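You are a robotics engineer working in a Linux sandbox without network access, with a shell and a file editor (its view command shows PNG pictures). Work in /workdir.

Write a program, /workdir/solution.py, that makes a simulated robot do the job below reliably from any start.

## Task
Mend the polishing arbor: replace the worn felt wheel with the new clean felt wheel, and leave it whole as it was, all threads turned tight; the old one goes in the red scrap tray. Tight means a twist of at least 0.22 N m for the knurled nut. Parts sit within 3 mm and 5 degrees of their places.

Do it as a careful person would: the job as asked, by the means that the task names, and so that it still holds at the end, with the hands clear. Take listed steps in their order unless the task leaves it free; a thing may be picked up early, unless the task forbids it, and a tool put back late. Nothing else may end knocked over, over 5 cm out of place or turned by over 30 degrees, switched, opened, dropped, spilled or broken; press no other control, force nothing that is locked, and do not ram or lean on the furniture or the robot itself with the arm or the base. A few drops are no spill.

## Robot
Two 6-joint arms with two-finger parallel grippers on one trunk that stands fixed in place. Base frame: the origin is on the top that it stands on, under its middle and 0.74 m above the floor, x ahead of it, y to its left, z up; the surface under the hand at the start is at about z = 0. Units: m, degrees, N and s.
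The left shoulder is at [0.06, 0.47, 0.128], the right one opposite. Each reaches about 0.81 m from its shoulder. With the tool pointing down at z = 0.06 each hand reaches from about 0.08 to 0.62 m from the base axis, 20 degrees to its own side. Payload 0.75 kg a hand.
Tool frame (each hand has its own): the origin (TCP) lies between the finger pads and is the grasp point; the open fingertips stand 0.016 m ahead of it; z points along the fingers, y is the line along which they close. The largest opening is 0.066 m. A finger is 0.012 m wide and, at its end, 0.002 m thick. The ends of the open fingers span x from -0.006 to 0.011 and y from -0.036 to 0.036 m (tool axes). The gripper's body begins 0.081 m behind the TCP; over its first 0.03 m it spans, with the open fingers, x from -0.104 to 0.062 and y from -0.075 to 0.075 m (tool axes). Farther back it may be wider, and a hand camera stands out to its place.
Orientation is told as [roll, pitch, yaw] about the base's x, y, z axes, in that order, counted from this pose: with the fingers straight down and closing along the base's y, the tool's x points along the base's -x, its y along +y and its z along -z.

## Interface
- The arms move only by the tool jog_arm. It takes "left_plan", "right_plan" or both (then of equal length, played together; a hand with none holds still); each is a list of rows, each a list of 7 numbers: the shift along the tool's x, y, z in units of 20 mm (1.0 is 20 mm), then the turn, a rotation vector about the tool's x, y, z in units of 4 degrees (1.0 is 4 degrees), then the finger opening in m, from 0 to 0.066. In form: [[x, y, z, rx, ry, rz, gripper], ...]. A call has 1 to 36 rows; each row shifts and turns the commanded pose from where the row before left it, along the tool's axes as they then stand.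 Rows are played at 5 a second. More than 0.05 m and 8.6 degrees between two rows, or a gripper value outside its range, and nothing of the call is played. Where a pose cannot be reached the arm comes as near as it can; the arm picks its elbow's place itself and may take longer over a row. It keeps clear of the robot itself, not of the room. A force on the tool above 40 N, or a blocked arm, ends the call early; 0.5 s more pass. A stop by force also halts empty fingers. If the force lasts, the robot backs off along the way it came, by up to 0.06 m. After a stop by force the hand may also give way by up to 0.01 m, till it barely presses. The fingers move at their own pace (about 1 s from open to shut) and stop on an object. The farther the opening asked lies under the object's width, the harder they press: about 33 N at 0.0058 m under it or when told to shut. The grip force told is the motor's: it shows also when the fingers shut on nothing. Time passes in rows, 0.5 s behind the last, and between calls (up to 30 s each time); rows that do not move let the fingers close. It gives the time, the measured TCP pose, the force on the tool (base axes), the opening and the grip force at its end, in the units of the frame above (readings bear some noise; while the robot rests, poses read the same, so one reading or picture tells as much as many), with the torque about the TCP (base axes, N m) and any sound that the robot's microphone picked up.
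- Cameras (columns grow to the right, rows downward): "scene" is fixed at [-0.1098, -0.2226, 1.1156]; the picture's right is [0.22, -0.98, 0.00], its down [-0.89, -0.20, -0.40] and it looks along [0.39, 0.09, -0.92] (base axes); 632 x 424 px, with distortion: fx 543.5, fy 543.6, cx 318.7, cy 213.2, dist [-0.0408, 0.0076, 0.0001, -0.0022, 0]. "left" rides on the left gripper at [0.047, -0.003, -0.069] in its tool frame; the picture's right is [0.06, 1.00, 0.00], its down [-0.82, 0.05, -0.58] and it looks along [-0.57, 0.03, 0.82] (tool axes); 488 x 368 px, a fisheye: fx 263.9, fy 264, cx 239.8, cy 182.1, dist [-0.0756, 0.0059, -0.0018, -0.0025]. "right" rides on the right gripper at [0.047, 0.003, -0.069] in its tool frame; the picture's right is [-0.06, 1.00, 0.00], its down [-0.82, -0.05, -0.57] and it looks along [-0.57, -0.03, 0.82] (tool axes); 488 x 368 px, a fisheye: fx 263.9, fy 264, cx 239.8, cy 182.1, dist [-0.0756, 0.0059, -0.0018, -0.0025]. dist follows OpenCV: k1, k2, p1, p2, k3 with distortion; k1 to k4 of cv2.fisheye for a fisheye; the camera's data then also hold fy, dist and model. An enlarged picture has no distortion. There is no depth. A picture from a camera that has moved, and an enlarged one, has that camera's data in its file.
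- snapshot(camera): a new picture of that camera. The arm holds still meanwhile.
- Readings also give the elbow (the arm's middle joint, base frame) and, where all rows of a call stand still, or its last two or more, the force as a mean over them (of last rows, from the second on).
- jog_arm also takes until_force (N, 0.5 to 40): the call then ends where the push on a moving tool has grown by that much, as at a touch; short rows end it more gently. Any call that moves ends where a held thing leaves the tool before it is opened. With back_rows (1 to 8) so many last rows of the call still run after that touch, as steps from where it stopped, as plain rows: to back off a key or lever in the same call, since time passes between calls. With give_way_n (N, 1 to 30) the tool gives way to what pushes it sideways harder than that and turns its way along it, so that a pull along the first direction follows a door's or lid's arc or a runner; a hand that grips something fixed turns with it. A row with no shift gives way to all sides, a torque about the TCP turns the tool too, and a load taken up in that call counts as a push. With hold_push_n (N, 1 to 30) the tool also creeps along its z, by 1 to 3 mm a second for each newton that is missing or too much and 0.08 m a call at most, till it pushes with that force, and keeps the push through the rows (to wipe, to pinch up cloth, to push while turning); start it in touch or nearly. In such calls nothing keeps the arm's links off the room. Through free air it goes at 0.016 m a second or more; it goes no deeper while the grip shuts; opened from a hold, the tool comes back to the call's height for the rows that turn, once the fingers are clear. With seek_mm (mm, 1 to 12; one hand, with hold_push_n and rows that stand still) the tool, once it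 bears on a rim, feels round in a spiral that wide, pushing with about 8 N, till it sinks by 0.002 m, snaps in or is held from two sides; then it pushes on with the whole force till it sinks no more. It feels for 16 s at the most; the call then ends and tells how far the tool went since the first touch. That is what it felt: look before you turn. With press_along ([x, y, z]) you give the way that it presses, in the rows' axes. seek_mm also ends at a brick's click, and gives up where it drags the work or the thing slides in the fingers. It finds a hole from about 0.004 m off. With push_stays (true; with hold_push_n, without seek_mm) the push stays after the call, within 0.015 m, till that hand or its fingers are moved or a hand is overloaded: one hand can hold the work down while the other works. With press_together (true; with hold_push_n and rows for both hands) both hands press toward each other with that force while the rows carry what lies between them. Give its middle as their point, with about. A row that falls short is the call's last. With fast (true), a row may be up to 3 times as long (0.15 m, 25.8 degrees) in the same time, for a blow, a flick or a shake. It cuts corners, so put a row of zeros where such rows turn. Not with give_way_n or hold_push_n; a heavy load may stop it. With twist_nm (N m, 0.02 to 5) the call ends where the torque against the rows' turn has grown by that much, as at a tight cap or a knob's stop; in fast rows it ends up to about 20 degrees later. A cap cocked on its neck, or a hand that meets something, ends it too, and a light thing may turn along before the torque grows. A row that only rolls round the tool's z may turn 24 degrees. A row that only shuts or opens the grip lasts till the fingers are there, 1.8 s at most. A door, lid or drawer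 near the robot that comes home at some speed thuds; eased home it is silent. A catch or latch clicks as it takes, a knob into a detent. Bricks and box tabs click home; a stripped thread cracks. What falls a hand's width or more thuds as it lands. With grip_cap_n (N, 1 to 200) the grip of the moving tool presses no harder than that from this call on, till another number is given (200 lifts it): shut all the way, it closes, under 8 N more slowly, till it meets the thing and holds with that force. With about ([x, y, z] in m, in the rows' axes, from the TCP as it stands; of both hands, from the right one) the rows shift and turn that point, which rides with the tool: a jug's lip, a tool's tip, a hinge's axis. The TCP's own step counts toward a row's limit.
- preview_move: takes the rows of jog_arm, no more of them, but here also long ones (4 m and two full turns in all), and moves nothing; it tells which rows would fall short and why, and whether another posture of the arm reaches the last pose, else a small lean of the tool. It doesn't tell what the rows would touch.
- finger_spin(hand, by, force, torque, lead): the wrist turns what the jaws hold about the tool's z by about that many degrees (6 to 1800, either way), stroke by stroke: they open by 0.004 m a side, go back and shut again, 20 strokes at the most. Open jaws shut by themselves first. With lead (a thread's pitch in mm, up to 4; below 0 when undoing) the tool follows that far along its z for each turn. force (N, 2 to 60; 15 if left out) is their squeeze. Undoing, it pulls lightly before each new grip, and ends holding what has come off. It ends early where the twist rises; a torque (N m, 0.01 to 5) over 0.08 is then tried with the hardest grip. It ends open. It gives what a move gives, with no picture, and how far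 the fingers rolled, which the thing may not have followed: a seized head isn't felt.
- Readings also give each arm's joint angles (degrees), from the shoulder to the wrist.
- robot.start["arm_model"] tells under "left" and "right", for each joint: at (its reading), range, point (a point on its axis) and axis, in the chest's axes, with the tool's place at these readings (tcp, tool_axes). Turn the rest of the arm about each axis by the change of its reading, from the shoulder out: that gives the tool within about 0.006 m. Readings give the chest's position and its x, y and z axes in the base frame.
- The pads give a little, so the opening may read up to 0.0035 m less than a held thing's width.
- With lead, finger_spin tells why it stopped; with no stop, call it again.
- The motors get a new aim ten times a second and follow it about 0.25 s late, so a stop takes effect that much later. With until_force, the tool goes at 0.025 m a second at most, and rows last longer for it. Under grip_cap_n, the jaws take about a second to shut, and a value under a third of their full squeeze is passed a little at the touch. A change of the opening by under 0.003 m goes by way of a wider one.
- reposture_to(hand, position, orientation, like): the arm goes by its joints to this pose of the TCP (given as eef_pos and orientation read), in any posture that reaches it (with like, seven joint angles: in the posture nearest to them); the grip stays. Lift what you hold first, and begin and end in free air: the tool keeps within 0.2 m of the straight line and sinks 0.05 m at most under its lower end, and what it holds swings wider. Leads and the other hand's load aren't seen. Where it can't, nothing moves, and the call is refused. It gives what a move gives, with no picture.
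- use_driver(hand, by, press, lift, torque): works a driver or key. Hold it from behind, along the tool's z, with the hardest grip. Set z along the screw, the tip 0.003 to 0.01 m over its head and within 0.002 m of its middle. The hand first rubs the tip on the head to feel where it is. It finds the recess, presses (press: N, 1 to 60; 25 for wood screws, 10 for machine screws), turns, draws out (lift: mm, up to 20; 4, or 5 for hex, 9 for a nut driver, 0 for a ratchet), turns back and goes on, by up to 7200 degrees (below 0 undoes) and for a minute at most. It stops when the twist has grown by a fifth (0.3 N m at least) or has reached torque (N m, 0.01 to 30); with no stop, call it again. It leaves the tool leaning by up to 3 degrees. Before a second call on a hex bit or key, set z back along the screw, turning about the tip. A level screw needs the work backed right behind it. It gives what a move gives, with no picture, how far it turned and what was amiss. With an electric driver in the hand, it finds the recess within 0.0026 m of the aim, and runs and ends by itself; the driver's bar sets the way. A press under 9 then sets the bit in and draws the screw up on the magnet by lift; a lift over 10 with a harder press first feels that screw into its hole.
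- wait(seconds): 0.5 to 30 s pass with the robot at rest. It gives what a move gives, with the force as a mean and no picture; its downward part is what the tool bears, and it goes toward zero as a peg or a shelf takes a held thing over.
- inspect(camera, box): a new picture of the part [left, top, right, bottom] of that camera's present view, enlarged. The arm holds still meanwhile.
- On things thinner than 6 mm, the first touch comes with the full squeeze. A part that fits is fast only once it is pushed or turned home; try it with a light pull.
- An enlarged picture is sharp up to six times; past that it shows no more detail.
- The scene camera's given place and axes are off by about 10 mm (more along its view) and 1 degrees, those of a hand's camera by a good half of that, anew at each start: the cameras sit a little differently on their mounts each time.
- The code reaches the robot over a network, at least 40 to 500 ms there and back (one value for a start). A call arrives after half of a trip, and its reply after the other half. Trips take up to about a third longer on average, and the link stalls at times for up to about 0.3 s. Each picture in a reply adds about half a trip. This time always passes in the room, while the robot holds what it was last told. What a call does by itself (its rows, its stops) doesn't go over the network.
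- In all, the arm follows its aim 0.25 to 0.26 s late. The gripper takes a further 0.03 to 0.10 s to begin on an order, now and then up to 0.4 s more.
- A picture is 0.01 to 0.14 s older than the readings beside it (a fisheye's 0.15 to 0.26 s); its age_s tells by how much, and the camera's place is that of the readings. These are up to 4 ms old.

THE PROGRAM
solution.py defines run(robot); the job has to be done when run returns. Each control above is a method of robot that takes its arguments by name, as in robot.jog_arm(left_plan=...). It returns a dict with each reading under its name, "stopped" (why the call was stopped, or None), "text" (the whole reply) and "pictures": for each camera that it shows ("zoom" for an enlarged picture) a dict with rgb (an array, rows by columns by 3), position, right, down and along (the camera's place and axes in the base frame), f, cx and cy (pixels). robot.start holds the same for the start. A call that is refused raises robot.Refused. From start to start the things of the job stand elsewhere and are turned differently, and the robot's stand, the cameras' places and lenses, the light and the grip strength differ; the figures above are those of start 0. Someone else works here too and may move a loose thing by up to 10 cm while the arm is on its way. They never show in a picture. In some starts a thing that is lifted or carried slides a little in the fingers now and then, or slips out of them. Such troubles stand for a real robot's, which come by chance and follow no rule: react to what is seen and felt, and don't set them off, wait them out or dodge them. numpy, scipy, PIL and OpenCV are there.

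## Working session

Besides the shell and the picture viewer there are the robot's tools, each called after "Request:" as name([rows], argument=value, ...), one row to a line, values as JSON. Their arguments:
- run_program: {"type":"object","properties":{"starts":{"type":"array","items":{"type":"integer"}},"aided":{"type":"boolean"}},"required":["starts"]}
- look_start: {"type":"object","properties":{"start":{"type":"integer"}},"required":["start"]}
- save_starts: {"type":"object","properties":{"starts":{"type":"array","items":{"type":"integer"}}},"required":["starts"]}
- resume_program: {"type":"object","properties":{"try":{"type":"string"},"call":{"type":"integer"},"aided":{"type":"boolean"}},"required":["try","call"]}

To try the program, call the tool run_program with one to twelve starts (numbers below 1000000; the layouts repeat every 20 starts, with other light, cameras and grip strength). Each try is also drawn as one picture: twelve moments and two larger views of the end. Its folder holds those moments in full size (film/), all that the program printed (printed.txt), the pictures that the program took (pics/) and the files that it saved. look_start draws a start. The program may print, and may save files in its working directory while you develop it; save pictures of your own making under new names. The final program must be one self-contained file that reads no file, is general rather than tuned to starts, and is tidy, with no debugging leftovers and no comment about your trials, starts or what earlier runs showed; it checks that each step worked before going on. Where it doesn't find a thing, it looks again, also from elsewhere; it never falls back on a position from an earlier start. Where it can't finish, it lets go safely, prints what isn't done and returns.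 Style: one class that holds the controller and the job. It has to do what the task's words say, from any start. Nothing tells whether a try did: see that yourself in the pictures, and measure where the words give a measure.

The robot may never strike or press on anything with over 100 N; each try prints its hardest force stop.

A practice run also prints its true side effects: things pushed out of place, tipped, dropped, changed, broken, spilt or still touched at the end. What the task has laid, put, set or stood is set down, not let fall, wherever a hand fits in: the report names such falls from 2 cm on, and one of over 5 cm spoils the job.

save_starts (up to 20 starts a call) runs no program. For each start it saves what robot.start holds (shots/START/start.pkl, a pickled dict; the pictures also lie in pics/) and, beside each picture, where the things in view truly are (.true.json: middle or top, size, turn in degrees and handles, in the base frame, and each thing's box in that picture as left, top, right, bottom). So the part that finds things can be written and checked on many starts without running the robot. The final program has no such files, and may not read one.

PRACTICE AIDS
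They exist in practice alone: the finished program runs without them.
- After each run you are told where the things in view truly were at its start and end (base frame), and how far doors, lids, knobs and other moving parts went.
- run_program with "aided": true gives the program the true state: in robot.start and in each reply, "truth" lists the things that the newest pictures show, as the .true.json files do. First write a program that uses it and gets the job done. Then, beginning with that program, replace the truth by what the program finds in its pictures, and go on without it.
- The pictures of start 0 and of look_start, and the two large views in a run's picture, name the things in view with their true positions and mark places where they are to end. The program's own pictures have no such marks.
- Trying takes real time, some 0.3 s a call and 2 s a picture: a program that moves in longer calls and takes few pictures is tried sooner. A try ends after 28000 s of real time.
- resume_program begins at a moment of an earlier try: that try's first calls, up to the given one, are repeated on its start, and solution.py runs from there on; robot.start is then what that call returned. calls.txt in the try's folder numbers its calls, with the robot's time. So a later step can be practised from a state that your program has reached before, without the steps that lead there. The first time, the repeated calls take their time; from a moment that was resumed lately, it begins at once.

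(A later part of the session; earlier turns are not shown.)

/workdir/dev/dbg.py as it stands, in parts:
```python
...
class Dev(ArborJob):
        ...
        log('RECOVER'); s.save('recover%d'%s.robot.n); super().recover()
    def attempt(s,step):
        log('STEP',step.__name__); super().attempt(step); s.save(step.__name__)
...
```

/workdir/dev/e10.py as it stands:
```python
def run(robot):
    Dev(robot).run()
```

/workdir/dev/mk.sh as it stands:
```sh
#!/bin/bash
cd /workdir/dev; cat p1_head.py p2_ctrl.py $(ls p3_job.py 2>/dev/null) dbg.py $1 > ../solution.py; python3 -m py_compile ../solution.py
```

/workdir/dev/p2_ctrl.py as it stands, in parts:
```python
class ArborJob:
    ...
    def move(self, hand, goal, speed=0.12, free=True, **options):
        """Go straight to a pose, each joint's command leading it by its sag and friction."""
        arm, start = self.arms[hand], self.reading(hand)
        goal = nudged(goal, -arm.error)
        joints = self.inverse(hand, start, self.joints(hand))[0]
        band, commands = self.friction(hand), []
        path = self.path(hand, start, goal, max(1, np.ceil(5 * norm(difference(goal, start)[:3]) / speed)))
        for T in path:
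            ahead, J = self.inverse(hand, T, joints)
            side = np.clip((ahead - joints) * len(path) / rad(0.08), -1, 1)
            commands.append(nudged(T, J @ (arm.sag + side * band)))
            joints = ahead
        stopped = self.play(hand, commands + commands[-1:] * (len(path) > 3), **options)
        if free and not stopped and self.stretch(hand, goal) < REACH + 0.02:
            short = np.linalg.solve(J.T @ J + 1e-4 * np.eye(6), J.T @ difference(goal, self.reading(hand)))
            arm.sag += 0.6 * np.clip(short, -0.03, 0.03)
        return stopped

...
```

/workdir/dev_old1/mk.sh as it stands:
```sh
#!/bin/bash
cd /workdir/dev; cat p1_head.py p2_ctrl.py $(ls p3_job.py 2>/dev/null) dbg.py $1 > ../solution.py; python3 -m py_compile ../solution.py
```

Request:
run_program(starts=[0,1,2,3,4,5,6,7])

```text
start 0: the program crashed; ended at 0 s after 0 calls; force stops 0; side effects: none; picture: runs/019_start0/film.png
truly, at the start (base frame, m): clean felt wheel middle [0.128, 0.16, 0.022], turned -9.0 degrees; knurled nut middle [0.305, 0.12, 0.126], turned -90.0 degrees; worn felt wheel middle [0.305, 0.12, 0.095], turned -90.0 degrees; felt scrap top [0.31, -0.11, 0.004], turned -93.0 degrees; leaflet middle [0.537, 0.221, 0.133], turned -86.0 degrees
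truly, at the end (base frame, m): clean felt wheel middle [0.128, 0.16, 0.022], turned -9.0 degrees; knurled nut middle [0.305, 0.12, 0.126], turned -90.0 degrees; worn felt wheel middle [0.305, 0.12, 0.095], turned -90.0 degrees; felt scrap top [0.31, -0.11, 0.004], turned -93.0 degrees; leaflet middle [0.537, 0.221, 0.133], turned -86.0 degrees
Traceback (most recent call last):
  File "solution.py", line 1211, in run
    Dev(robot).run()
    ~~~~~~~~~~~~~~^^
  File "solution.py", line 1109, in run
    self.attempt(steps[name])
    ~~~~~~~~~~~~^^^^^^^^^^^^^
  File "solution.py", line 1178, in attempt
    log('STEP',step.__name__); super().attempt(step); s.save(step.__name__)
    ~~~^^^^^^^^^^^^^^^^^^^^^^
  File "solution.py", line 1128, in log
    with open('log.txt','a') as f: print(*a,file=f)
                                   ~~~~~^^^^^^^^^^^
TypeError: print() got an unexpected keyword argument 'file'

start 1: the program crashed; ended at 0 s after 0 calls; force stops 0; side effects: none; picture: runs/019_start1/film.png
truly, at the start (base frame, m): clean felt wheel middle [0.343, 0.282, 0.022], turned 26.0 degrees; knurled nut middle [0.255, 0.07, 0.126], turned -90.0 degrees; worn felt wheel middle [0.255, 0.07, 0.095], turned -90.0 degrees; felt scrap top [0.26, -0.16, 0.004], turned -93.0 degrees; red scrap tray middle [0.26, -0.16, 0.015], turned -93.0 degrees; leaflet middle [0.549, 0.107, 0.133], turned -89.0 degrees
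truly, at the end (base frame, m): clean felt wheel middle [0.343, 0.282, 0.022], turned 26.0 degrees; knurled nut middle [0.255, 0.07, 0.126], turned -90.0 degrees; worn felt wheel middle [0.255, 0.07, 0.095], turned -90.0 degrees; felt scrap top [0.26, -0.16, 0.004], turned -93.0 degrees; red scrap tray middle [0.26, -0.16, 0.015], turned -93.0 degrees; leaflet middle [0.549, 0.107, 0.133], turned -89.0 degrees
Traceback (most recent call last):
  File "solution.py", line 1211, in run
    Dev(robot).run()
    ~~~~~~~~~~~~~~^^
  File "solution.py", line 1109, in run
    self.attempt(steps[name])
    ~~~~~~~~~~~~^^^^^^^^^^^^^
  File "solution.py", line 1178, in attempt
    log('STEP',step.__name__); super().attempt(step); s.save(step.__name__)
    ~~~^^^^^^^^^^^^^^^^^^^^^^
  File "solution.py", line 1128, in log
    with open('log.txt','a') as f: print(*a,file=f)
                                   ~~~~~^^^^^^^^^^^
TypeError: print() got an unexpected keyword argument 'file'

start 2: the program crashed; ended at 0 s after 0 calls; force stops 0; side effects: none; picture: runs/019_start2/film.png
truly, at the start (base frame, m): clean felt wheel middle [0.218, 0.199, 0.022], turned -32.0 degrees; knurled nut middle [0.305, -0.03, 0.126], turned -90.0 degrees; worn felt wheel middle [0.305, -0.03, 0.095], turned -90.0 degrees; felt scrap top [0.31, -0.26, 0.004], turned -93.0 degrees; red scrap tray middle [0.31, -0.26, 0.015], turned -93.0 degrees; leaflet middle [0.578, -0.105, 0.133], turned -83.0 degrees
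truly, at the end (base frame, m): clean felt wheel middle [0.218, 0.199, 0.022], turned -32.0 degrees; knurled nut middle [0.305, -0.03, 0.126], turned -90.0 degrees; worn felt wheel middle [0.305, -0.03, 0.095], turned -90.0 degrees; felt scrap top [0.31, -0.26, 0.004], turned -93.0 degrees; red scrap tray middle [0.31, -0.26, 0.015], turned -93.0 degrees; leaflet middle [0.578, -0.105, 0.133], turned -83.0 degrees
Traceback (most recent call last):
  File "solution.py", line 1211, in run
    Dev(robot).run()
    ~~~~~~~~~~~~~~^^
  File "solution.py", line 1109, in run
    self.attempt(steps[name])
    ~~~~~~~~~~~~^^^^^^^^^^^^^
  File "solution.py", line 1178, in attempt
    log('STEP',step.__name__); super().attempt(step); s.save(step.__name__)
    ~~~^^^^^^^^^^^^^^^^^^^^^^
  File "solution.py", line 1128, in log
    with open('log.txt','a') as f: print(*a,file=f)
                                   ~~~~~^^^^^^^^^^^
TypeError: print() got an unexpected keyword argument 'file'

start 3: the program crashed; ended at 0 s after 0 calls; force stops 0; side effects: none; picture: runs/019_start3/film.png
truly, at the start (base frame, m): clean felt wheel middle [0.392, 0.153, 0.022], turned -141.0 degrees; knurled nut middle [0.305, 0.02, 0.126], turned -90.0 degrees; worn felt wheel middle [0.305, 0.02, 0.095], turned -90.0 degrees; felt scrap top [0.31, -0.21, 0.004], turned -93.0 degrees; red scrap tray middle [0.31, -0.21, 0.015], turned -93.0 degrees; leaflet middle [0.603, -0.027, 0.133], turned -91.0 degrees
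truly, at the end (base frame, m): clean felt wheel middle [0.392, 0.153, 0.022], turned -141.0 degrees; knurled nut middle [0.305, 0.02, 0.126], turned -90.0 degrees; worn felt wheel middle [0.305, 0.02, 0.095], turned -90.0 degrees; felt scrap top [0.31, -0.21, 0.004], turned -93.0 degrees; red scrap tray middle [0.31, -0.21, 0.015], turned -93.0 degrees; leaflet middle [0.603, -0.027, 0.133], turned -91.0 degrees
Traceback (most recent call last):
  File "solution.py", line 1211, in run
    Dev(robot).run()
    ~~~~~~~~~~~~~~^^
  File "solution.py", line 1109, in run
    self.attempt(steps[name])
    ~~~~~~~~~~~~^^^^^^^^^^^^^
  File "solution.py", line 1178, in attempt
    log('STEP',step.__name__); super().attempt(step); s.save(step.__name__)
    ~~~^^^^^^^^^^^^^^^^^^^^^^
  File "solution.py", line 1128, in log
    with open('log.txt','a') as f: print(*a,file=f)
                                   ~~~~~^^^^^^^^^^^
TypeError: print() got an unexpected keyword argument 'file'

start 4: the program crashed; ended at 0 s after 0 calls; force stops 0; side effects: none; picture: runs/019_start4/film.png
truly, at the start (base frame, m): clean felt wheel middle [0.318, 0.204, 0.022], turned -82.0 degrees; knurled nut middle [0.305, 0.02, 0.126], turned -90.0 degrees; worn felt wheel middle [0.305, 0.02, 0.095], turned -90.0 degrees; felt scrap top [0.31, -0.21, 0.004], turned -93.0 degrees; red scrap tray middle [0.31, -0.21, 0.015], turned -93.0 degrees; leaflet middle [0.567, 0.08, 0.133], turned -91.0 degrees
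truly, at the end (base frame, m): clean felt wheel middle [0.318, 0.204, 0.022], turned -82.0 degrees; knurled nut middle [0.305, 0.02, 0.126], turned -90.0 degrees; worn felt wheel middle [0.305, 0.02, 0.095], turned -90.0 degrees; felt scrap top [0.31, -0.21, 0.004], turned -93.0 degrees; red scrap tray middle [0.31, -0.21, 0.015], turned -93.0 degrees; leaflet middle [0.567, 0.08, 0.133], turned -91.0 degrees
Traceback (most recent call last):
  File "solution.py", line 1211, in run
    Dev(robot).run()
    ~~~~~~~~~~~~~~^^
  File "solution.py", line 1109, in run
    self.attempt(steps[name])
    ~~~~~~~~~~~~^^^^^^^^^^^^^
  File "solution.py", line 1178, in attempt
    log('STEP',step.__name__); super().attempt(step); s.save(step.__name__)
    ~~~^^^^^^^^^^^^^^^^^^^^^^
  File "solution.py", line 1128, in log
    with open('log.txt','a') as f: print(*a,file=f)
                                   ~~~~~^^^^^^^^^^^
TypeError: print() got an unexpected keyword argument 'file'

start 5: the program crashed; ended at 0 s after 0 calls; force stops 0; side effects: none; picture: runs/019_start5/film.png
truly, at the start (base frame, m): clean felt wheel middle [0.23, 0.154, 0.022], turned -129.0 degrees; knurled nut middle [0.205, -0.03, 0.126], turned -90.0 degrees; worn felt wheel middle [0.205, -0.03, 0.095], turned -90.0 degrees; felt scrap top [0.21, -0.26, 0.004], turned -93.0 degrees; leaflet middle [0.46, 0.096, 0.133], turned -80.0 degrees; red scrap tray middle [0.21, -0.26, 0.015], turned -93.0 degrees
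truly, at the end (base frame, m): clean felt wheel middle [0.23, 0.154, 0.022], turned -129.0 degrees; knurled nut middle [0.205, -0.03, 0.126], turned -90.0 degrees; worn felt wheel middle [0.205, -0.03, 0.095], turned -90.0 degrees; felt scrap top [0.21, -0.26, 0.004], turned -93.0 degrees; leaflet middle [0.46, 0.096, 0.133], turned -80.0 degrees; red scrap tray middle [0.21, -0.26, 0.015], turned -93.0 degrees
Traceback (most recent call last):
  File "solution.py", line 1211, in run
    Dev(robot).run()
    ~~~~~~~~~~~~~~^^
  File "solution.py", line 1109, in run
    self.attempt(steps[name])
    ~~~~~~~~~~~~^^^^^^^^^^^^^
  File "solution.py", line 1178, in attempt
    log('STEP',step.__name__); super().attempt(step); s.save(step.__name__)
    ~~~^^^^^^^^^^^^^^^^^^^^^^
  File "solution.py", line 1128, in log
    with open('log.txt','a') as f: print(*a,file=f)
                                   ~~~~~^^^^^^^^^^^
TypeError: print() got an unexpected keyword argument 'file'

start 6: the program crashed; ended at 0 s after 0 calls; force stops 0; side effects: none; picture: runs/019_start6/film.png
truly, at the start (base frame, m): clean felt wheel middle [0.35, 0.181, 0.022], turned 0.0 degrees; knurled nut middle [0.255, -0.03, 0.126], turned -90.0 degrees; worn felt wheel middle [0.255, -0.03, 0.095], turned -90.0 degrees; felt scrap top [0.26, -0.26, 0.004], turned -93.0 degrees; red scrap tray middle [0.26, -0.26, 0.015], turned -93.0 degrees; leaflet middle [0.542, 0.009, 0.133], turned -98.0 degrees
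truly, at the end (base frame, m): clean felt wheel middle [0.35, 0.181, 0.022], turned 0.0 degrees; knurled nut middle [0.255, -0.03, 0.126], turned -90.0 degrees; worn felt wheel middle [0.255, -0.03, 0.095], turned -90.0 degrees; felt scrap top [0.26, -0.26, 0.004], turned -93.0 degrees; red scrap tray middle [0.26, -0.26, 0.015], turned -93.0 degrees; leaflet middle [0.542, 0.009, 0.133], turned -98.0 degrees
Traceback (most recent call last):
  File "solution.py", line 1211, in run
    Dev(robot).run()
    ~~~~~~~~~~~~~~^^
  File "solution.py", line 1109, in run
    self.attempt(steps[name])
    ~~~~~~~~~~~~^^^^^^^^^^^^^
  File "solution.py", line 1178, in attempt
    log('STEP',step.__name__); super().attempt(step); s.save(step.__name__)
    ~~~^^^^^^^^^^^^^^^^^^^^^^
  File "solution.py", line 1128, in log
    with open('log.txt','a') as f: print(*a,file=f)
                                   ~~~~~^^^^^^^^^^^
TypeError: print() got an unexpected keyword argument 'file'

start 7: the program crashed; ended at 0 s after 0 calls; force stops 0; side effects: none; picture: runs/019_start7/film.png
truly, at the start (base frame, m): clean felt wheel middle [0.156, 0.314, 0.022], turned 44.0 degrees; knurled nut middle [0.255, 0.07, 0.126], turned -90.0 degrees; worn felt wheel middle [0.255, 0.07, 0.095], turned -90.0 degrees; felt scrap top [0.26, -0.16, 0.004], turned -93.0 degrees; leaflet middle [0.441, 0.186, 0.133], turned -94.0 degrees; red scrap tray middle [0.26, -0.16, 0.015], turned -93.0 degrees
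truly, at the end (base frame, m): clean felt wheel middle [0.156, 0.314, 0.022], turned 44.0 degrees; knurled nut middle [0.255, 0.07, 0.126], turned -90.0 degrees; worn felt wheel middle [0.255, 0.07, 0.095], turned -90.0 degrees; felt scrap top [0.26, -0.16, 0.004], turned -93.0 degrees; leaflet middle [0.441, 0.186, 0.133], turned -94.0 degrees; red scrap tray middle [0.26, -0.16, 0.015], turned -93.0 degrees
Traceback (most recent call last):
  File "solution.py", line 1211, in run
    Dev(robot).run()
    ~~~~~~~~~~~~~~^^
  File "solution.py", line 1109, in run
    self.attempt(steps[name])
    ~~~~~~~~~~~~^^^^^^^^^^^^^
  File "solution.py", line 1178, in attempt
    log('STEP',step.__name__); super().attempt(step); s.save(step.__name__)
    ~~~^^^^^^^^^^^^^^^^^^^^^^
  File "solution.py", line 1128, in log
    with open('log.txt','a') as f: print(*a,file=f)
                                   ~~~~~^^^^^^^^^^^
TypeError: print() got an unexpected keyword argument 'file'
```

```bash
cd /workdir; sed -i "s/with open('log.txt','a') as f: print(\*a,file=f)/with open('log.txt','a') as f: _print(*a,file=f)/" dev/dbg.py; sed -i 's/self.stretch(hand, goal) < REACH + 0.02:/self.stretch(hand, goal) < REACH + 0.04:/' dev/p2_ctrl.py; dev/mk.sh e10.py; python3 -m pyflakes solution.py 2>&1 | head
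```

```text
python3.13: No module named pyflakes
```

Request:
run_program(starts=[1,2])

```text
start 1: the program crashed; ended at 550 s after 337 calls; force stops 0; side effects: none; picture: runs/020_start1/film.png
truly, at the start (base frame, m): clean felt wheel middle [0.343, 0.282, 0.022], turned 26.0 degrees; knurled nut middle [0.255, 0.07, 0.126], turned -90.0 degrees; worn felt wheel middle [0.255, 0.07, 0.095], turned -90.0 degrees; felt scrap top [0.26, -0.16, 0.004], turned -93.0 degrees; red scrap tray middle [0.26, -0.16, 0.015], turned -93.0 degrees; leaflet middle [0.549, 0.107, 0.133], turned -89.0 degrees
truly, at the end (base frame, m): clean felt wheel middle [0.255, 0.07, 0.095], turned -90.0 degrees; knurled nut middle [0.255, 0.07, 0.126], turned -6.0 degrees; worn felt wheel middle [0.261, -0.157, 0.026], turned -103.0 degrees; felt scrap top [0.261, -0.158, 0.004], turned -93.0 degrees; red scrap tray middle [0.261, -0.158, 0.015], turned -93.0 degrees; leaflet middle [0.549, 0.107, 0.133], turned -89.0 degrees
Setback: the nut slipped out of the fingers.
Setback: the nut slipped out of the fingers.
Done: the clean wheel is on, its nut is tight, and the worn wheel is in the tray.
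Traceback (most recent call last):
  File "solution.py", line 1211, in run
    Dev(robot).run()
    ~~~~~~~~~~~~~~^^
  File "solution.py", line 1116, in run
    self.attempt(ending, 2)
    ~~~~~~~~~~~~^^^^^^^^^^^
TypeError: Dev.attempt() takes 2 positional arguments but 3 were given

start 2: the program crashed; ended at 532 s after 297 calls; force stops 0; side effects: none; picture: runs/020_start2/film.png
truly, at the start (base frame, m): clean felt wheel middle [0.218, 0.199, 0.022], turned -32.0 degrees; knurled nut middle [0.305, -0.03, 0.126], turned -90.0 degrees; worn felt wheel middle [0.305, -0.03, 0.095], turned -90.0 degrees; felt scrap top [0.31, -0.26, 0.004], turned -93.0 degrees; red scrap tray middle [0.31, -0.26, 0.015], turned -93.0 degrees; leaflet middle [0.578, -0.105, 0.133], turned -83.0 degrees
truly, at the end (base frame, m): clean felt wheel middle [0.305, -0.03, 0.095], turned -89.0 degrees; knurled nut middle [0.305, -0.03, 0.126], turned 150.0 degrees; worn felt wheel middle [0.311, -0.258, 0.026], turned -111.0 degrees; felt scrap top [0.31, -0.26, 0.004], turned -93.0 degrees; red scrap tray middle [0.31, -0.26, 0.015], turned -93.0 degrees; leaflet middle [0.578, -0.105, 0.133], turned -83.0 degrees
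Setback: the worn wheel slipped out of the fingers.
Done: the clean wheel is on, its nut is tight, and the worn wheel is in the tray.
Traceback (most recent call last):
  File "solution.py", line 1211, in run
    Dev(robot).run()
    ~~~~~~~~~~~~~~^^
  File "solution.py", line 1116, in run
    self.attempt(ending, 2)
    ~~~~~~~~~~~~^^^^^^^^^^^
TypeError: Dev.attempt() takes 2 positional arguments but 3 were given
```

```bash
cd /workdir; sed -i 's/def attempt(s,step):/def attempt(s,step,*a):/; s/super().attempt(step); s.save(step.__name__)/super().attempt(step,*a); a or s.save(step.__name__)/' dev/dbg.py; dev/mk.sh e10.py
sed -n '/STEP fit_nut/,$p' runs/020_start1/log.txt | grep -v "   fit" | cut -c1-190 | head -120
```

```text
STEP fit_nut
#201 305s jog_ar l 2  [261.5  75.2 188.1] [3.6, 1.7, -66.3] F [0.7, -1.9, -4.6] M -0.01 g 0.0661 0.1 
#202 308s jog_ar l 10  [203.5 260.8 192. ] [3.7, 1.2, -60.7] F [3.4, -6.0, 1.2] M 0.0 g 0.0661 0.0 
#203 310s jog_ar l 6  [202.9 259.7  89.3] [3.5, 2.1, -60.1] F [0.5, -0.5, 4.0] M 0.02 g 0.0661 0.0 
NOTE nut [201.4 262.   -0.8] tilt 0.4 yaw 149.6 
#205 312s jog_ar l 2  [203.6 261.   48. ] [3.8, 2.6, -60.0] F [1.2, -0.1, 3.5] M 0.06 g 0.0661 0.0 
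NOTE nut [200.7 261.5  -0.2] tilt 0.7 yaw 150.0 
#207 314s jog_ar l 2  [202.  261.1  18.2] [3.2, 2.6, -60.5] F [0.0, -0.7, 2.8] M -0.05 g 0.0661 0.0 
NOTE nut [200.1 261.4   0.2] tilt 1.2 yaw 148.4 
#213 321s jog_ar l 3  [202.  260.8  19.2] [2.9, 2.6, -60.4] F [2.4, -2.9, -1.3] M -0.04 g 0.0404 32.9 
#214 324s jog_ar l 11  [201.4 261.   86.8] [2.8, 3.1, -60.4] F [-1.1, 2.8, 0.8] M 0.01 g 0.0001 18.3 stopped in row 11 (left hand): the held thing left the tool; the commanded pose is now th
Setback: the nut slipped out of the fingers.
RECOVER
== saved recover214 at call 214
#216 327s jog_ar l 3  [200.5 260.2  86. ] [2.5, 2.9, -60.1] F [1.3, -1.6, -1.1] M -0.02 g 0.0658 0.1 
#217 329s jog_ar l 5  [198.5 261.7 122.4] [2.3, 3.3, -60.0] F [0.0, -1.5, -3.9] M -0.02 g 0.0658 0.0 
NOTE nut [197.5 260.5  -1.6] tilt 0.8 yaw -1.2 
#219 331s jog_ar l 2  [200.  259.4  88.1] [3.5, 2.8, -60.8] F [-0.1, 0.6, 3.3] M 0.02 g 0.0658 0.0 
NOTE nut [197.8 260.7  -0.7] tilt 0.4 yaw -0.4 
#221 333s jog_ar l 2  [199.6 257.2  49. ] [3.5, 2.6, -61.2] F [0.0, -0.1, 4.7] M 0.03 g 0.0658 0.1 
NOTE nut [197.3 260.2   0.1] tilt 0.6 yaw -1.3 
#223 335s jog_ar l 2  [199.4 258.7  19.1] [3.6, 2.5, -61.2] F [-0.1, -0.9, 3.6] M 0.07 g 0.0658 0.1 
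NOTE nut [197.1 259.9   0.2] tilt 1.2 yaw -1.5 
#227 340s jog_ar l 3  [198.2 259.4  17.8] [2.5, 2.7, -61.2] F [1.3, -2.6, -0.4] M -0.07 g 0.0411 32.4 
#228 343s jog_ar l 12  [197.1 260.9  84.5] [2.5, 3.3, -61.2] F [0.1, -1.1, -6.4] M -0.05 g 0.0411 33.2 
#229 345s jog_ar l 6  [195.4 262.4 184. ] [2.4, 3.5, -61.2] F [-1.4, 3.1, -0.5] M 0.02 g 0.0001 25.5 stopped in row 6 (left hand): the held thing left the tool; the commanded pose is now the
Setback: the nut slipped out of the fingers.
RECOVER
== saved recover229 at call 229
#231 349s jog_ar l 3  [195.3 262.6 183.7] [2.4, 3.6, -61.2] F [2.2, -1.1, 0.8] M -0.01 g 0.0658 0.1 
#232 350s jog_ar l 5  [194.1 264.  222.4] [2.2, 3.9, -61.2] F [0.4, -1.4, -3.6] M 0.04 g 0.0658 0.0 
NOTE nut [310.6 340.1  -4.7] tilt 0.2 yaw 5.5 
#236 355s jog_ar l 8  [311.9 340.7 187. ] [4.1, 0.6, -31.7] F [-5.3, 3.3, -1.9] M 0.05 g 0.0658 0.1 
#237 357s jog_ar l 6  [312.5 339.5  84.2] [4.3, 0.2, -32.1] F [1.1, 0.9, 3.4] M 0.1 g 0.0658 0.0 
NOTE nut [302.  337.9   0.6] tilt 2.4 yaw 5.7 
#239 359s jog_ar l 2  [303.6 337.1  49.5] [3.6, 2.3, -31.9] F [-0.2, 0.7, 3.2] M -0.02 g 0.0658 0.1 
NOTE nut [303.5 337.8   0.7] tilt 2.5 yaw 5.5 
#241 361s jog_ar l 2  [305.8 336.4  19.5] [3.6, 2.4, -32.2] F [1.0, 0.3, 3.9] M 0.04 g 0.0658 0.0 
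NOTE nut [303.6 336.9   0.9] tilt 3.1 yaw 5.1 
#245 366s jog_ar l 3  [307.  337.3  18.7] [3.0, 2.7, -31.9] F [0.3, -0.2, 0.8] M 0.01 g 0.04 32.7 
#246 369s jog_ar l 12  [305.  337.2  86.1] [2.7, 3.2, -32.0] F [1.4, -0.8, -7.4] M -0.04 g 0.04 32.7 
#247 371s jog_ar l 6  [304.  336.9 183.5] [2.5, 3.6, -32.1] F [1.4, -1.9, -6.6] M 0.0 g 0.04 32.9 
#248 375s jog_ar l 13  [264.1  76.7 188.7] [4.0, 3.1, -67.1] F [-4.6, 9.5, -5.2] M 0.0 g 0.04 33.0 
#251 379s jog_ar l 7  [262.6  74.3 181.8] [-1.8, -4.2, 80.7] F [1.6, -5.0, -0.8] M 0.01 g 0.04 33.2 
HOLD True nut mm  -0.3   1.1   0.3 deg  -0.1  -0.3  -0.6 pos [ 1.2  0.1 20. ]
LOWER nut 6.1/1 2.3/2 -1.0/5 -1.1/12
NOTE nut [261.3  74.7 127. ] tilt 0.0 yaw 0.1 stack
#267 404s jog_ar l 36 {'twist_nm': 0.15} [260.3  75.7 141.8] [-3.7, 0.1, 148.4] F [2.0, -3.5, 6.1] M 0.08 g 0.04 31.8 
NOTE nut [261.3  74.7 125.6] tilt 0.0 yaw 0.1 stack
PULL False 1.4/-25 1.6/0
#271 409s jog_ar l 3  [260.5  75.3 144.2] [-3.8, 0.3, 148.5] F [2.8, -2.3, -2.6] M 0.03 g 0.0551 0.1 
#272 412s jog_ar l 14  [260.   75.7 144.7] [-1.7, -3.3, 80.6] F [2.7, -8.5, -0.4] M -0.02 g 0.0551 0.1 
NOTE nut [261.2  75.  124.2] tilt 0.2 yaw 0.6 stack
#276 417s jog_ar l 3  [261.7  75.6 143.3] [-0.9, -3.8, 75.8] F [-3.3, 6.7, 1.3] M -0.02 g 0.0414 32.9 
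#277 425s jog_ar l 36 {'twist_nm': 0.15} [261.2  75.1 142.2] [-4.4, -0.6, 148.4] F [-1.5, 4.3, -0.3] M 0.05 g 0.0414 33.3 
NOTE nut [261.2  75.  122.8] tilt 0.2 yaw 0.6 stack
TWIST 0.06 roll -149
#278 427s jog_ar l 3  [261.5  74.4 142.3] [-4.2, -0.4, 148.0] F [0.5, -1.3, 0.3] M 0.03 g 0.0551 0.0 
#279 430s jog_ar l 14  [261.3  74.1 142.4] [-1.2, -4.0, 80.4] F [0.2, -1.5, 0.7] M -0.01 g 0.0551 0.0 
NOTE nut [261.3  75.1 123.2] tilt 0.1 yaw 0.0 stack
#284 436s jog_ar l 3  [261.4  74.8 141.2] [-1.1, -3.8, 75.7] F [1.9, -2.7, -0.9] M -0.04 g 0.0401 33.2 
#285 445s jog_ar l 36 {'twist_nm': 0.15} [261.9  74.6 140.3] [-3.7, 0.0, 148.0] F [3.4, -8.8, -1.8] M 0.06 g 0.0401 32.4 
NOTE nut [261.3  75.1 121.8] tilt 0.1 yaw 0.0 stack
TWIST 0.05 roll -149
#286 447s jog_ar l 3  [261.8  75.3 140.6] [-3.8, -0.2, 147.4] F [2.9, -7.4, -0.6] M 0.01 g 0.0551 0.0 
#287 450s jog_ar l 14  [261.5  75.8 141.2] [-1.3, -3.7, 80.8] F [5.0, -9.9, 0.9] M -0.01 g 0.0551 0.0 
NOTE nut [261.3  75.1 121.4] tilt 0.2 yaw 0.2 stack
#292 456s jog_ar l 3  [261.6  74.7 138.7] [-1.0, -4.0, 75.9] F [-0.1, 1.6, 3.2] M 0.02 g 0.0414 33.2 
#293 464s jog_ar l 36 {'twist_nm': 0.15} [261.7  74.9 137.6] [-4.2, -0.4, 148.1] F [-0.2, -0.9, 2.3] M 0.03 g 0.0409 33.3 
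NOTE nut [261.3  75.1 120. ] tilt 0.2 yaw 0.2 stack
TWIST 0.02 roll -149
#294 466s jog_ar l 3  [261.7  74.8 137.6] [-4.1, -0.4, 147.8] F [-0.9, 2.1, -0.5] M 0.06 g 0.0549 0.0 
#295 470s jog_ar l 14  [261.1  74.1 137.5] [-1.1, -3.9, 80.5] F [0.0, 0.3, -0.1] M 0.0 g 0.0549 0.2 
NOTE nut [261.3  74.9 120.2] tilt 0.1 yaw 0.2 stack
#299 474s jog_ar l 3  [261.7  75.1 139.4] [-1.2, -3.9, 75.7] F [5.1, -11.7, 0.5] M 0.01 g 0.0408 32.7 
#300 483s jog_ar l 36 {'twist_nm': 0.15} [262.3  74.1 138.3] [-3.8, 0.2, 148.2] F [4.5, -9.5, -1.0] M 0.04 g 0.0398 30.5 
NOTE nut [261.3  74.9 118.8] tilt 0.1 yaw 0.2 stack
TWIST 0.03 roll -149
#301 484s jog_ar l 3  [262.   75.  138.7] [-3.8, 0.1, 147.6] F [3.0, -7.9, -2.6] M 0.04 g 0.0552 0.0 
#302 488s jog_ar l 14  [261.6  76.3 140.3] [-1.4, -3.8, 80.5] F [1.0, -3.6, -1.0] M 0.02 g 0.0552 0.0 
NOTE nut [261.1  75.  118.7] tilt 0.1 yaw 1.4 stack
#307 493s jog_ar l 3  [262.1  75.6 136.9] [-1.1, -4.0, 75.5] F [-0.8, 3.0, 3.7] M -0.03 g 0.0414 33.0 
#308 503s jog_ar l 36 {'twist_nm': 0.15} [261.   75.2 135.5] [-4.2, -0.2, 147.9] F [-0.1, 0.7, 3.8] M 0.03 g 0.0413 32.6 
NOTE nut [261.1  75.  117.3] tilt 0.1 yaw 1.4 stack
TWIST 0.04 roll -149
#309 504s jog_ar l 3  [261.2  75.6 135.5] [-4.3, -0.2, 147.7] F [-2.2, 4.7, -0.6] M 0.02 g 0.0552 0.1 
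#310 508s jog_ar l 14  [260.6  75.4 134. ] [-1.3, -4.1, 80.6] F [-3.1, 4.9, -1.3] M 0.01 g 0.0552 0.0 
NOTE nut [261.1  74.8 117.5] tilt 0.1 yaw 0.4 stack
#315 513s jog_ar l 3  [262.   76.  134.4] [-1.1, -4.0, 75.4] F [3.5, -7.9, 0.2] M 0.04 g 0.0411 32.9 
#316 522s jog_ar l 36 {'twist_nm': 0.15} [261.7  74.7 133.9] [-3.8, 0.1, 148.0] F [0.8, -4.2, -3.9] M 0.09 g 0.04 30.1 
NOTE nut [261.1  74.8 117. ] tilt 0.1 yaw 0.4 stack
TWIST 0.10 roll -149
#317 524s jog_ar l 3  [262.   76.4 134.5] [-4.2, -0.2, 147.4] F [1.0, -4.5, -3.3] M 0.0 g 0.0549 0.0 
#318 527s jog_ar l 14  [262.7  76.6 135.4] [-1.7, -3.9, 81.1] F [1.4, -4.4, -2.4] M 0.01 g 0.0549 0.2 
NOTE nut [261.2  75.1 116.1] tilt 0.1 yaw -0.5 stack
#323 533s jog_ar l 3  [261.7  75.2 134.4] [-1.1, -4.0, 76.1] F [-1.6, 4.0, 1.8] M -0.03 g 0.0415 32.5 
#324 535s jog_ar l 36 {'twist_nm': 0.15} [261.9  75.1 134.1] [2.1, -3.5, 30.5] F [-1.1, 3.8, -0.2] M -0.3 g 0.0415 32.7 stopped in row 7 (left hand): the torque grew by the amount asked; the
NOTE nut [261.2  75.1 116.1] tilt 0.1 yaw -0.5 stack
NOTE nut [261.6  75.1 116.2] tilt 0.2 yaw -0.8 stack
TWIST -0.07 roll 93
TWIST 0.16 roll 93
TWIST 0.29 roll 93
TWIST 0.34 roll 92
TWIST 0.34 roll 90
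TWIST 0.38 roll 89
TWIST 0.38 roll 88
TWIST 0.38 roll 86
#335 548s jog_ar l 3  [261.3  76.  130.5] [1.7, -3.1, 24.4] F [1.1, -1.7, 2.9] M 0.0 g 0.0659 0.0 
#336 549s jog_ar l 5  [260.4  75.4 161.4] [1.4, -3.1, 26.1] F [0.5, -2.1, -4.8] M 0.0 g 0.0659 0.0 
NOTE nut [261.6  74.9 115.6] tilt 0.2 yaw -2.1 stack
== saved fit_nut at call 337
Done: the clean wheel is on, its nut is tight, and the worn wheel is in the tray.
```

View /workdir/runs/020_start1/film.png

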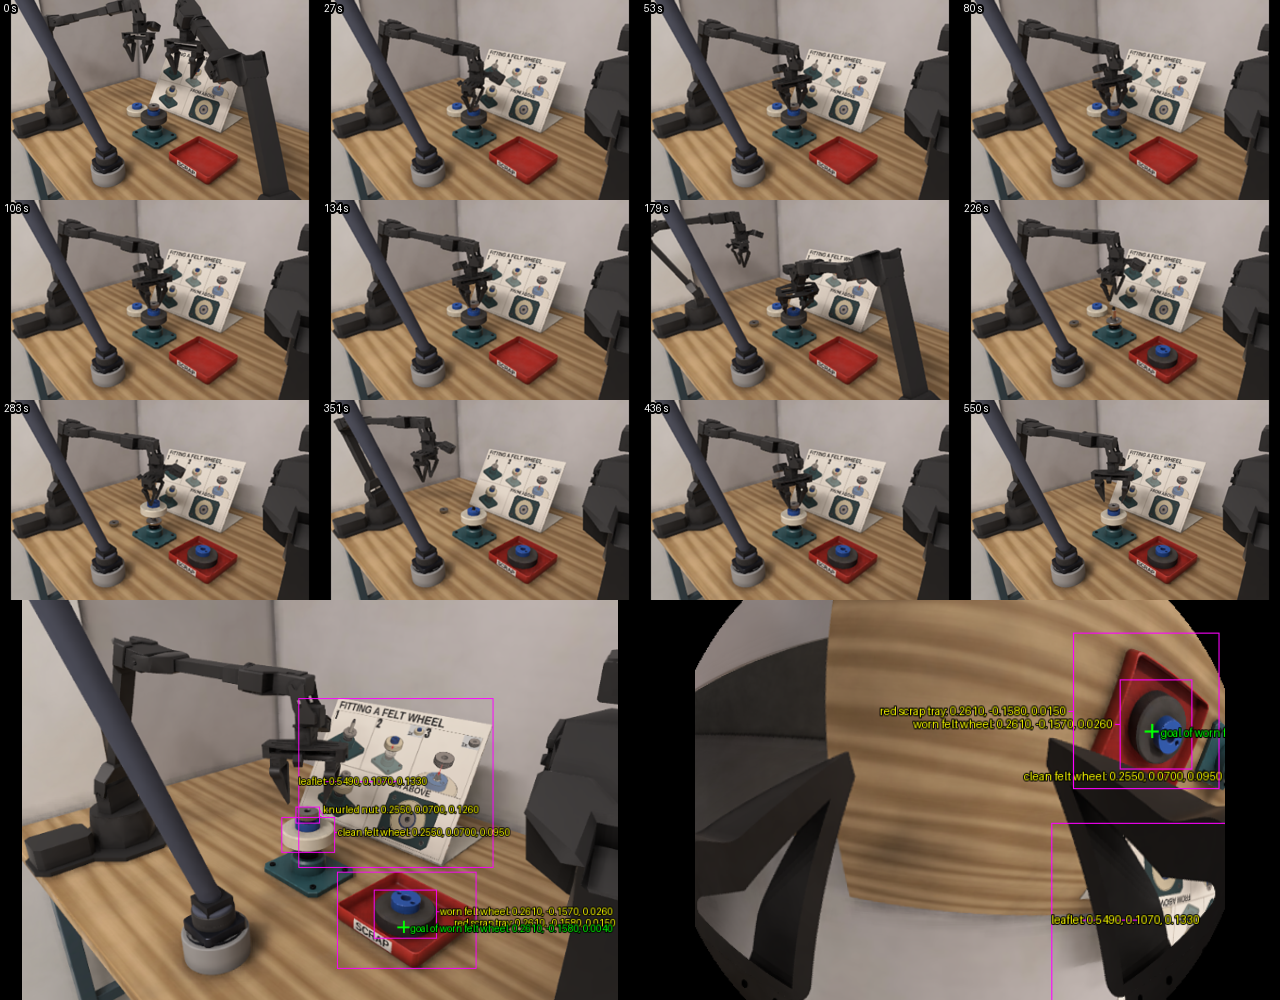

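Request:
run_program(starts=[0,1,3,4,5,6,7,8,9,10,11,12])

```text
start 0: the program ran to its end; ended at 494 s after 347 calls; force stops 0; side effects: none; picture: runs/021_start0/film.png
truly, at the start (base frame, m): clean felt wheel middle [0.128, 0.16, 0.022], turned -9.0 degrees; knurled nut middle [0.305, 0.12, 0.126], turned -90.0 degrees; worn felt wheel middle [0.305, 0.12, 0.095], turned -90.0 degrees; felt scrap top [0.31, -0.11, 0.004], turned -93.0 degrees; leaflet middle [0.537, 0.221, 0.133], turned -86.0 degrees
truly, at the end (base frame, m): clean felt wheel middle [0.305, 0.12, 0.095], turned 88.0 degrees; knurled nut middle [0.305, 0.12, 0.126], turned 156.0 degrees; worn felt wheel middle [0.312, -0.114, 0.026], turned -102.0 degrees; felt scrap top [0.31, -0.11, 0.004], turned -93.0 degrees; leaflet middle [0.537, 0.221, 0.133], turned -86.0 degrees; red scrap tray middle [0.31, -0.11, 0.015], turned -93.0 degrees
Setback: the nut does not sit square in the fingers.
Done: the clean wheel is on, its nut is tight, and the worn wheel is in the tray.

start 1: the program ran to its end; ended at 724 s after 448 calls; force stops 0; side effects: none; picture: runs/021_start1/film.png
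truly, at the start (base frame, m): clean felt wheel middle [0.343, 0.282, 0.022], turned 26.0 degrees; knurled nut middle [0.255, 0.07, 0.126], turned -90.0 degrees; worn felt wheel middle [0.255, 0.07, 0.095], turned -90.0 degrees; felt scrap top [0.26, -0.16, 0.004], turned -93.0 degrees; red scrap tray middle [0.26, -0.16, 0.015], turned -93.0 degrees; leaflet middle [0.549, 0.107, 0.133], turned -89.0 degrees
truly, at the end (base frame, m): clean felt wheel middle [0.255, 0.07, 0.095], turned -90.0 degrees; knurled nut middle [0.255, 0.07, 0.126], turned 148.0 degrees; worn felt wheel middle [0.261, -0.158, 0.026], turned -103.0 degrees; felt scrap top [0.26, -0.159, 0.004], turned -93.0 degrees; red scrap tray middle [0.26, -0.159, 0.015], turned -93.0 degrees
Setback: the worn wheel slipped out of the fingers.
Setback: the clean wheel slipped out of the fingers.
Setback: the clean wheel slipped out of the fingers.
Setback: the clean wheel does not go down on the flange.
Setback: the clean wheel slipped out of the fingers.
Done: the clean wheel is on, its nut is tight, and the worn wheel is in the tray.

start 3: the program ran to its end; ended at 468 s after 307 calls; force stops 0; side effects: none; picture: runs/021_start3/film.png
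truly, at the start (base frame, m): clean felt wheel middle [0.392, 0.153, 0.022], turned -141.0 degrees; knurled nut middle [0.305, 0.02, 0.126], turned -90.0 degrees; worn felt wheel middle [0.305, 0.02, 0.095], turned -90.0 degrees; felt scrap top [0.31, -0.21, 0.004], turned -93.0 degrees; red scrap tray middle [0.31, -0.21, 0.015], turned -93.0 degrees; leaflet middle [0.603, -0.027, 0.133], turned -91.0 degrees
truly, at the end (base frame, m): clean felt wheel middle [0.305, 0.02, 0.095], turned -90.0 degrees; knurled nut middle [0.305, 0.02, 0.126], turned 146.0 degrees; worn felt wheel middle [0.312, -0.208, 0.026], turned -108.0 degrees; felt scrap top [0.311, -0.209, 0.004], turned -93.0 degrees; red scrap tray middle [0.311, -0.209, 0.015], turned -93.0 degrees
Done: the clean wheel is on, its nut is tight, and the worn wheel is in the tray.

start 4: the program ran to its end; ended at 541 s after 296 calls; force stops 1, the hardest at 40 N; side effects: none; picture: runs/021_start4/film.png
truly, at the start (base frame, m): clean felt wheel middle [0.318, 0.204, 0.022], turned -82.0 degrees; knurled nut middle [0.305, 0.02, 0.126], turned -90.0 degrees; worn felt wheel middle [0.305, 0.02, 0.095], turned -90.0 degrees; felt scrap top [0.31, -0.21, 0.004], turned -93.0 degrees; red scrap tray middle [0.31, -0.21, 0.015], turned -93.0 degrees; leaflet middle [0.567, 0.08, 0.133], turned -91.0 degrees
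truly, at the end (base frame, m): clean felt wheel middle [0.305, 0.02, 0.095], turned -90.0 degrees; knurled nut middle [0.305, 0.02, 0.126], turned 146.0 degrees; worn felt wheel middle [0.311, -0.205, 0.026], turned -105.0 degrees; felt scrap top [0.311, -0.209, 0.004], turned -93.0 degrees; red scrap tray middle [0.311, -0.209, 0.015], turned -93.0 degrees
Done: the clean wheel is on, its nut is tight, and the worn wheel is in the tray.

start 5: the program ran to its end; ended at 645 s after 396 calls; force stops 0; side effects: none; picture: runs/021_start5/film.png
truly, at the start (base frame, m): clean felt wheel middle [0.23, 0.154, 0.022], turned -129.0 degrees; knurled nut middle [0.205, -0.03, 0.126], turned -90.0 degrees; worn felt wheel middle [0.205, -0.03, 0.095], turned -90.0 degrees; felt scrap top [0.21, -0.26, 0.004], turned -93.0 degrees; leaflet middle [0.46, 0.096, 0.133], turned -80.0 degrees; red scrap tray middle [0.21, -0.26, 0.015], turned -93.0 degrees
truly, at the end (base frame, m): clean felt wheel middle [0.205, -0.03, 0.095], turned -92.0 degrees; knurled nut middle [0.205, -0.03, 0.126], turned 165.0 degrees; worn felt wheel middle [0.215, -0.263, 0.026], turned -107.0 degrees; felt scrap top [0.21, -0.26, 0.004], turned -93.0 degrees; red scrap tray middle [0.21, -0.26, 0.015], turned -93.0 degrees; leaflet middle [0.46, 0.096, 0.133], turned -80.0 degrees
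Setback: the clean wheel does not go down on the flange.
Done: the clean wheel is on, its nut is tight, and the worn wheel is in the tray.

start 6: the program ran to its end; ended at 463 s after 308 calls; force stops 0; side effects: none; picture: runs/021_start6/film.png
truly, at the start (base frame, m): clean felt wheel middle [0.35, 0.181, 0.022], turned 0.0 degrees; knurled nut middle [0.255, -0.03, 0.126], turned -90.0 degrees; worn felt wheel middle [0.255, -0.03, 0.095], turned -90.0 degrees; felt scrap top [0.26, -0.26, 0.004], turned -93.0 degrees; red scrap tray middle [0.26, -0.26, 0.015], turned -93.0 degrees; leaflet middle [0.542, 0.009, 0.133], turned -98.0 degrees
truly, at the end (base frame, m): clean felt wheel middle [0.255, -0.03, 0.095], turned -90.0 degrees; knurled nut middle [0.255, -0.03, 0.126], turned 146.0 degrees; worn felt wheel middle [0.26, -0.26, 0.026], turned -110.0 degrees; felt scrap top [0.26, -0.26, 0.004], turned -93.0 degrees; red scrap tray middle [0.26, -0.26, 0.015], turned -93.0 degrees
Setback: the nut has to be taken another way.
Done: the clean wheel is on, its nut is tight, and the worn wheel is in the tray.

start 7: the program ran to its end; ended at 457 s after 306 calls; force stops 0; side effects: none; picture: runs/021_start7/film.png
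truly, at the start (base frame, m): clean felt wheel middle [0.156, 0.314, 0.022], turned 44.0 degrees; knurled nut middle [0.255, 0.07, 0.126], turned -90.0 degrees; worn felt wheel middle [0.255, 0.07, 0.095], turned -90.0 degrees; felt scrap top [0.26, -0.16, 0.004], turned -93.0 degrees; leaflet middle [0.441, 0.186, 0.133], turned -94.0 degrees; red scrap tray middle [0.26, -0.16, 0.015], turned -93.0 degrees
truly, at the end (base frame, m): clean felt wheel middle [0.255, 0.07, 0.095], turned 92.0 degrees; knurled nut middle [0.255, 0.07, 0.126], turned 140.0 degrees; worn felt wheel middle [0.262, -0.156, 0.026], turned -102.0 degrees; felt scrap top [0.262, -0.158, 0.004], turned -93.0 degrees; leaflet middle [0.441, 0.186, 0.133], turned -94.0 degrees; red scrap tray middle [0.262, -0.158, 0.015], turned -93.0 degrees
Done: the clean wheel is on, its nut is tight, and the worn wheel is in the tray.

start 8: the program ran to its end; ended at 442 s after 307 calls; force stops 0; side effects: none; picture: runs/021_start8/film.png
truly, at the start (base frame, m): clean felt wheel middle [0.356, 0.221, 0.022], turned -49.0 degrees; knurled nut middle [0.305, 0.02, 0.126], turned -90.0 degrees; worn felt wheel middle [0.305, 0.02, 0.095], turned -90.0 degrees; felt scrap top [0.31, -0.21, 0.004], turned -93.0 degrees; red scrap tray middle [0.31, -0.21, 0.015], turned -93.0 degrees; leaflet middle [0.599, 0.102, 0.133], turned -90.0 degrees
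truly, at the end (base frame, m): clean felt wheel middle [0.305, 0.02, 0.095], turned -90.0 degrees; knurled nut middle [0.305, 0.02, 0.126], turned 151.0 degrees; worn felt wheel middle [0.311, -0.209, 0.026], turned -108.0 degrees; felt scrap top [0.311, -0.208, 0.004], turned -93.0 degrees; red scrap tray middle [0.311, -0.208, 0.015], turned -93.0 degrees
Done: the clean wheel is on, its nut is tight, and the worn wheel is in the tray.

start 9: the program ran to its end; ended at 525 s after 336 calls; force stops 0; side effects: none; picture: runs/021_start9/film.png
truly, at the start (base frame, m): clean felt wheel middle [0.338, 0.172, 0.022], turned -17.0 degrees; knurled nut middle [0.305, 0.02, 0.126], turned -90.0 degrees; worn felt wheel middle [0.305, 0.02, 0.095], turned -90.0 degrees; felt scrap top [0.31, -0.21, 0.004], turned -93.0 degrees; red scrap tray middle [0.31, -0.21, 0.015], turned -93.0 degrees; leaflet middle [0.559, 0.044, 0.133], turned -87.0 degrees
truly, at the end (base frame, m): clean felt wheel middle [0.305, 0.02, 0.095], turned -91.0 degrees; knurled nut middle [0.305, 0.02, 0.126], turned 148.0 degrees; worn felt wheel middle [0.313, -0.207, 0.026], turned -107.0 degrees; felt scrap top [0.311, -0.209, 0.004], turned -93.0 degrees; red scrap tray middle [0.311, -0.209, 0.015], turned -93.0 degrees
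Setback: the nut slipped out of the fingers.
Setback: the clean wheel slipped out of the fingers.
Setback: the clean wheel slipped out of the fingers.
Done: the clean wheel is on, its nut is tight, and the worn wheel is in the tray.

start 10: the program ran to its end; ended at 520 s after 301 calls; force stops 0; side effects: none; picture: runs/021_start10/film.png
truly, at the start (base frame, m): clean felt wheel middle [0.282, 0.21, 0.022], turned 117.0 degrees; knurled nut middle [0.255, -0.03, 0.126], turned -90.0 degrees; worn felt wheel middle [0.255, -0.03, 0.095], turned -90.0 degrees; felt scrap top [0.26, -0.26, 0.004], turned -93.0 degrees; red scrap tray middle [0.26, -0.26, 0.015], turned -93.0 degrees; leaflet middle [0.555, 0.012, 0.133], turned -84.0 degrees
truly, at the end (base frame, m): clean felt wheel middle [0.255, -0.03, 0.095], turned 92.0 degrees; knurled nut middle [0.255, -0.03, 0.126], turned 153.0 degrees; worn felt wheel middle [0.262, -0.259, 0.026], turned -110.0 degrees; felt scrap top [0.26, -0.26, 0.004], turned -93.0 degrees; red scrap tray middle [0.26, -0.26, 0.015], turned -93.0 degrees
Done: the clean wheel is on, its nut is tight, and the worn wheel is in the tray.

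start 11: the program ran to its end; ended at 510 s after 314 calls; force stops 0; side effects: none; picture: runs/021_start11/film.png
truly, at the start (base frame, m): clean felt wheel middle [0.185, 0.279, 0.022], turned 170.0 degrees; knurled nut middle [0.205, 0.07, 0.126], turned -90.0 degrees; worn felt wheel middle [0.205, 0.07, 0.095], turned -90.0 degrees; felt scrap top [0.21, -0.16, 0.004], turned -93.0 degrees; red scrap tray middle [0.21, -0.16, 0.015], turned -93.0 degrees; leaflet middle [0.487, 0.118, 0.133], turned -93.0 degrees
truly, at the end (base frame, m): clean felt wheel middle [0.205, 0.07, 0.095], turned 88.0 degrees; knurled nut middle [0.205, 0.07, 0.126], turned 162.0 degrees; worn felt wheel middle [0.211, -0.157, 0.026], turned -102.0 degrees; felt scrap top [0.211, -0.159, 0.004], turned -93.0 degrees; red scrap tray middle [0.211, -0.159, 0.015], turned -93.0 degrees; leaflet middle [0.487, 0.118, 0.133], turned -93.0 degrees
Done: the clean wheel is on, its nut is tight, and the worn wheel is in the tray.

start 12: the program ran to its end; ended at 563 s after 300 calls; force stops 0; side effects: none; picture: runs/021_start12/film.png
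truly, at the start (base frame, m): clean felt wheel middle [0.337, 0.184, 0.022], turned -48.0 degrees; knurled nut middle [0.305, 0.02, 0.126], turned -90.0 degrees; worn felt wheel middle [0.305, 0.02, 0.095], turned -90.0 degrees; felt scrap top [0.31, -0.21, 0.004], turned -93.0 degrees; red scrap tray middle [0.31, -0.21, 0.015], turned -93.0 degrees; leaflet middle [0.592, 0.074, 0.133], turned -88.0 degrees
truly, at the end (base frame, m): clean felt wheel middle [0.305, 0.02, 0.095], turned -91.0 degrees; knurled nut middle [0.305, 0.02, 0.126], turned 141.0 degrees; worn felt wheel middle [0.311, -0.206, 0.026], turned -106.0 degrees; felt scrap top [0.311, -0.208, 0.004], turned -93.0 degrees; red scrap tray middle [0.311, -0.208, 0.015], turned -93.0 degrees
Done: the clean wheel is on, its nut is tight, and the worn wheel is in the tray.
```

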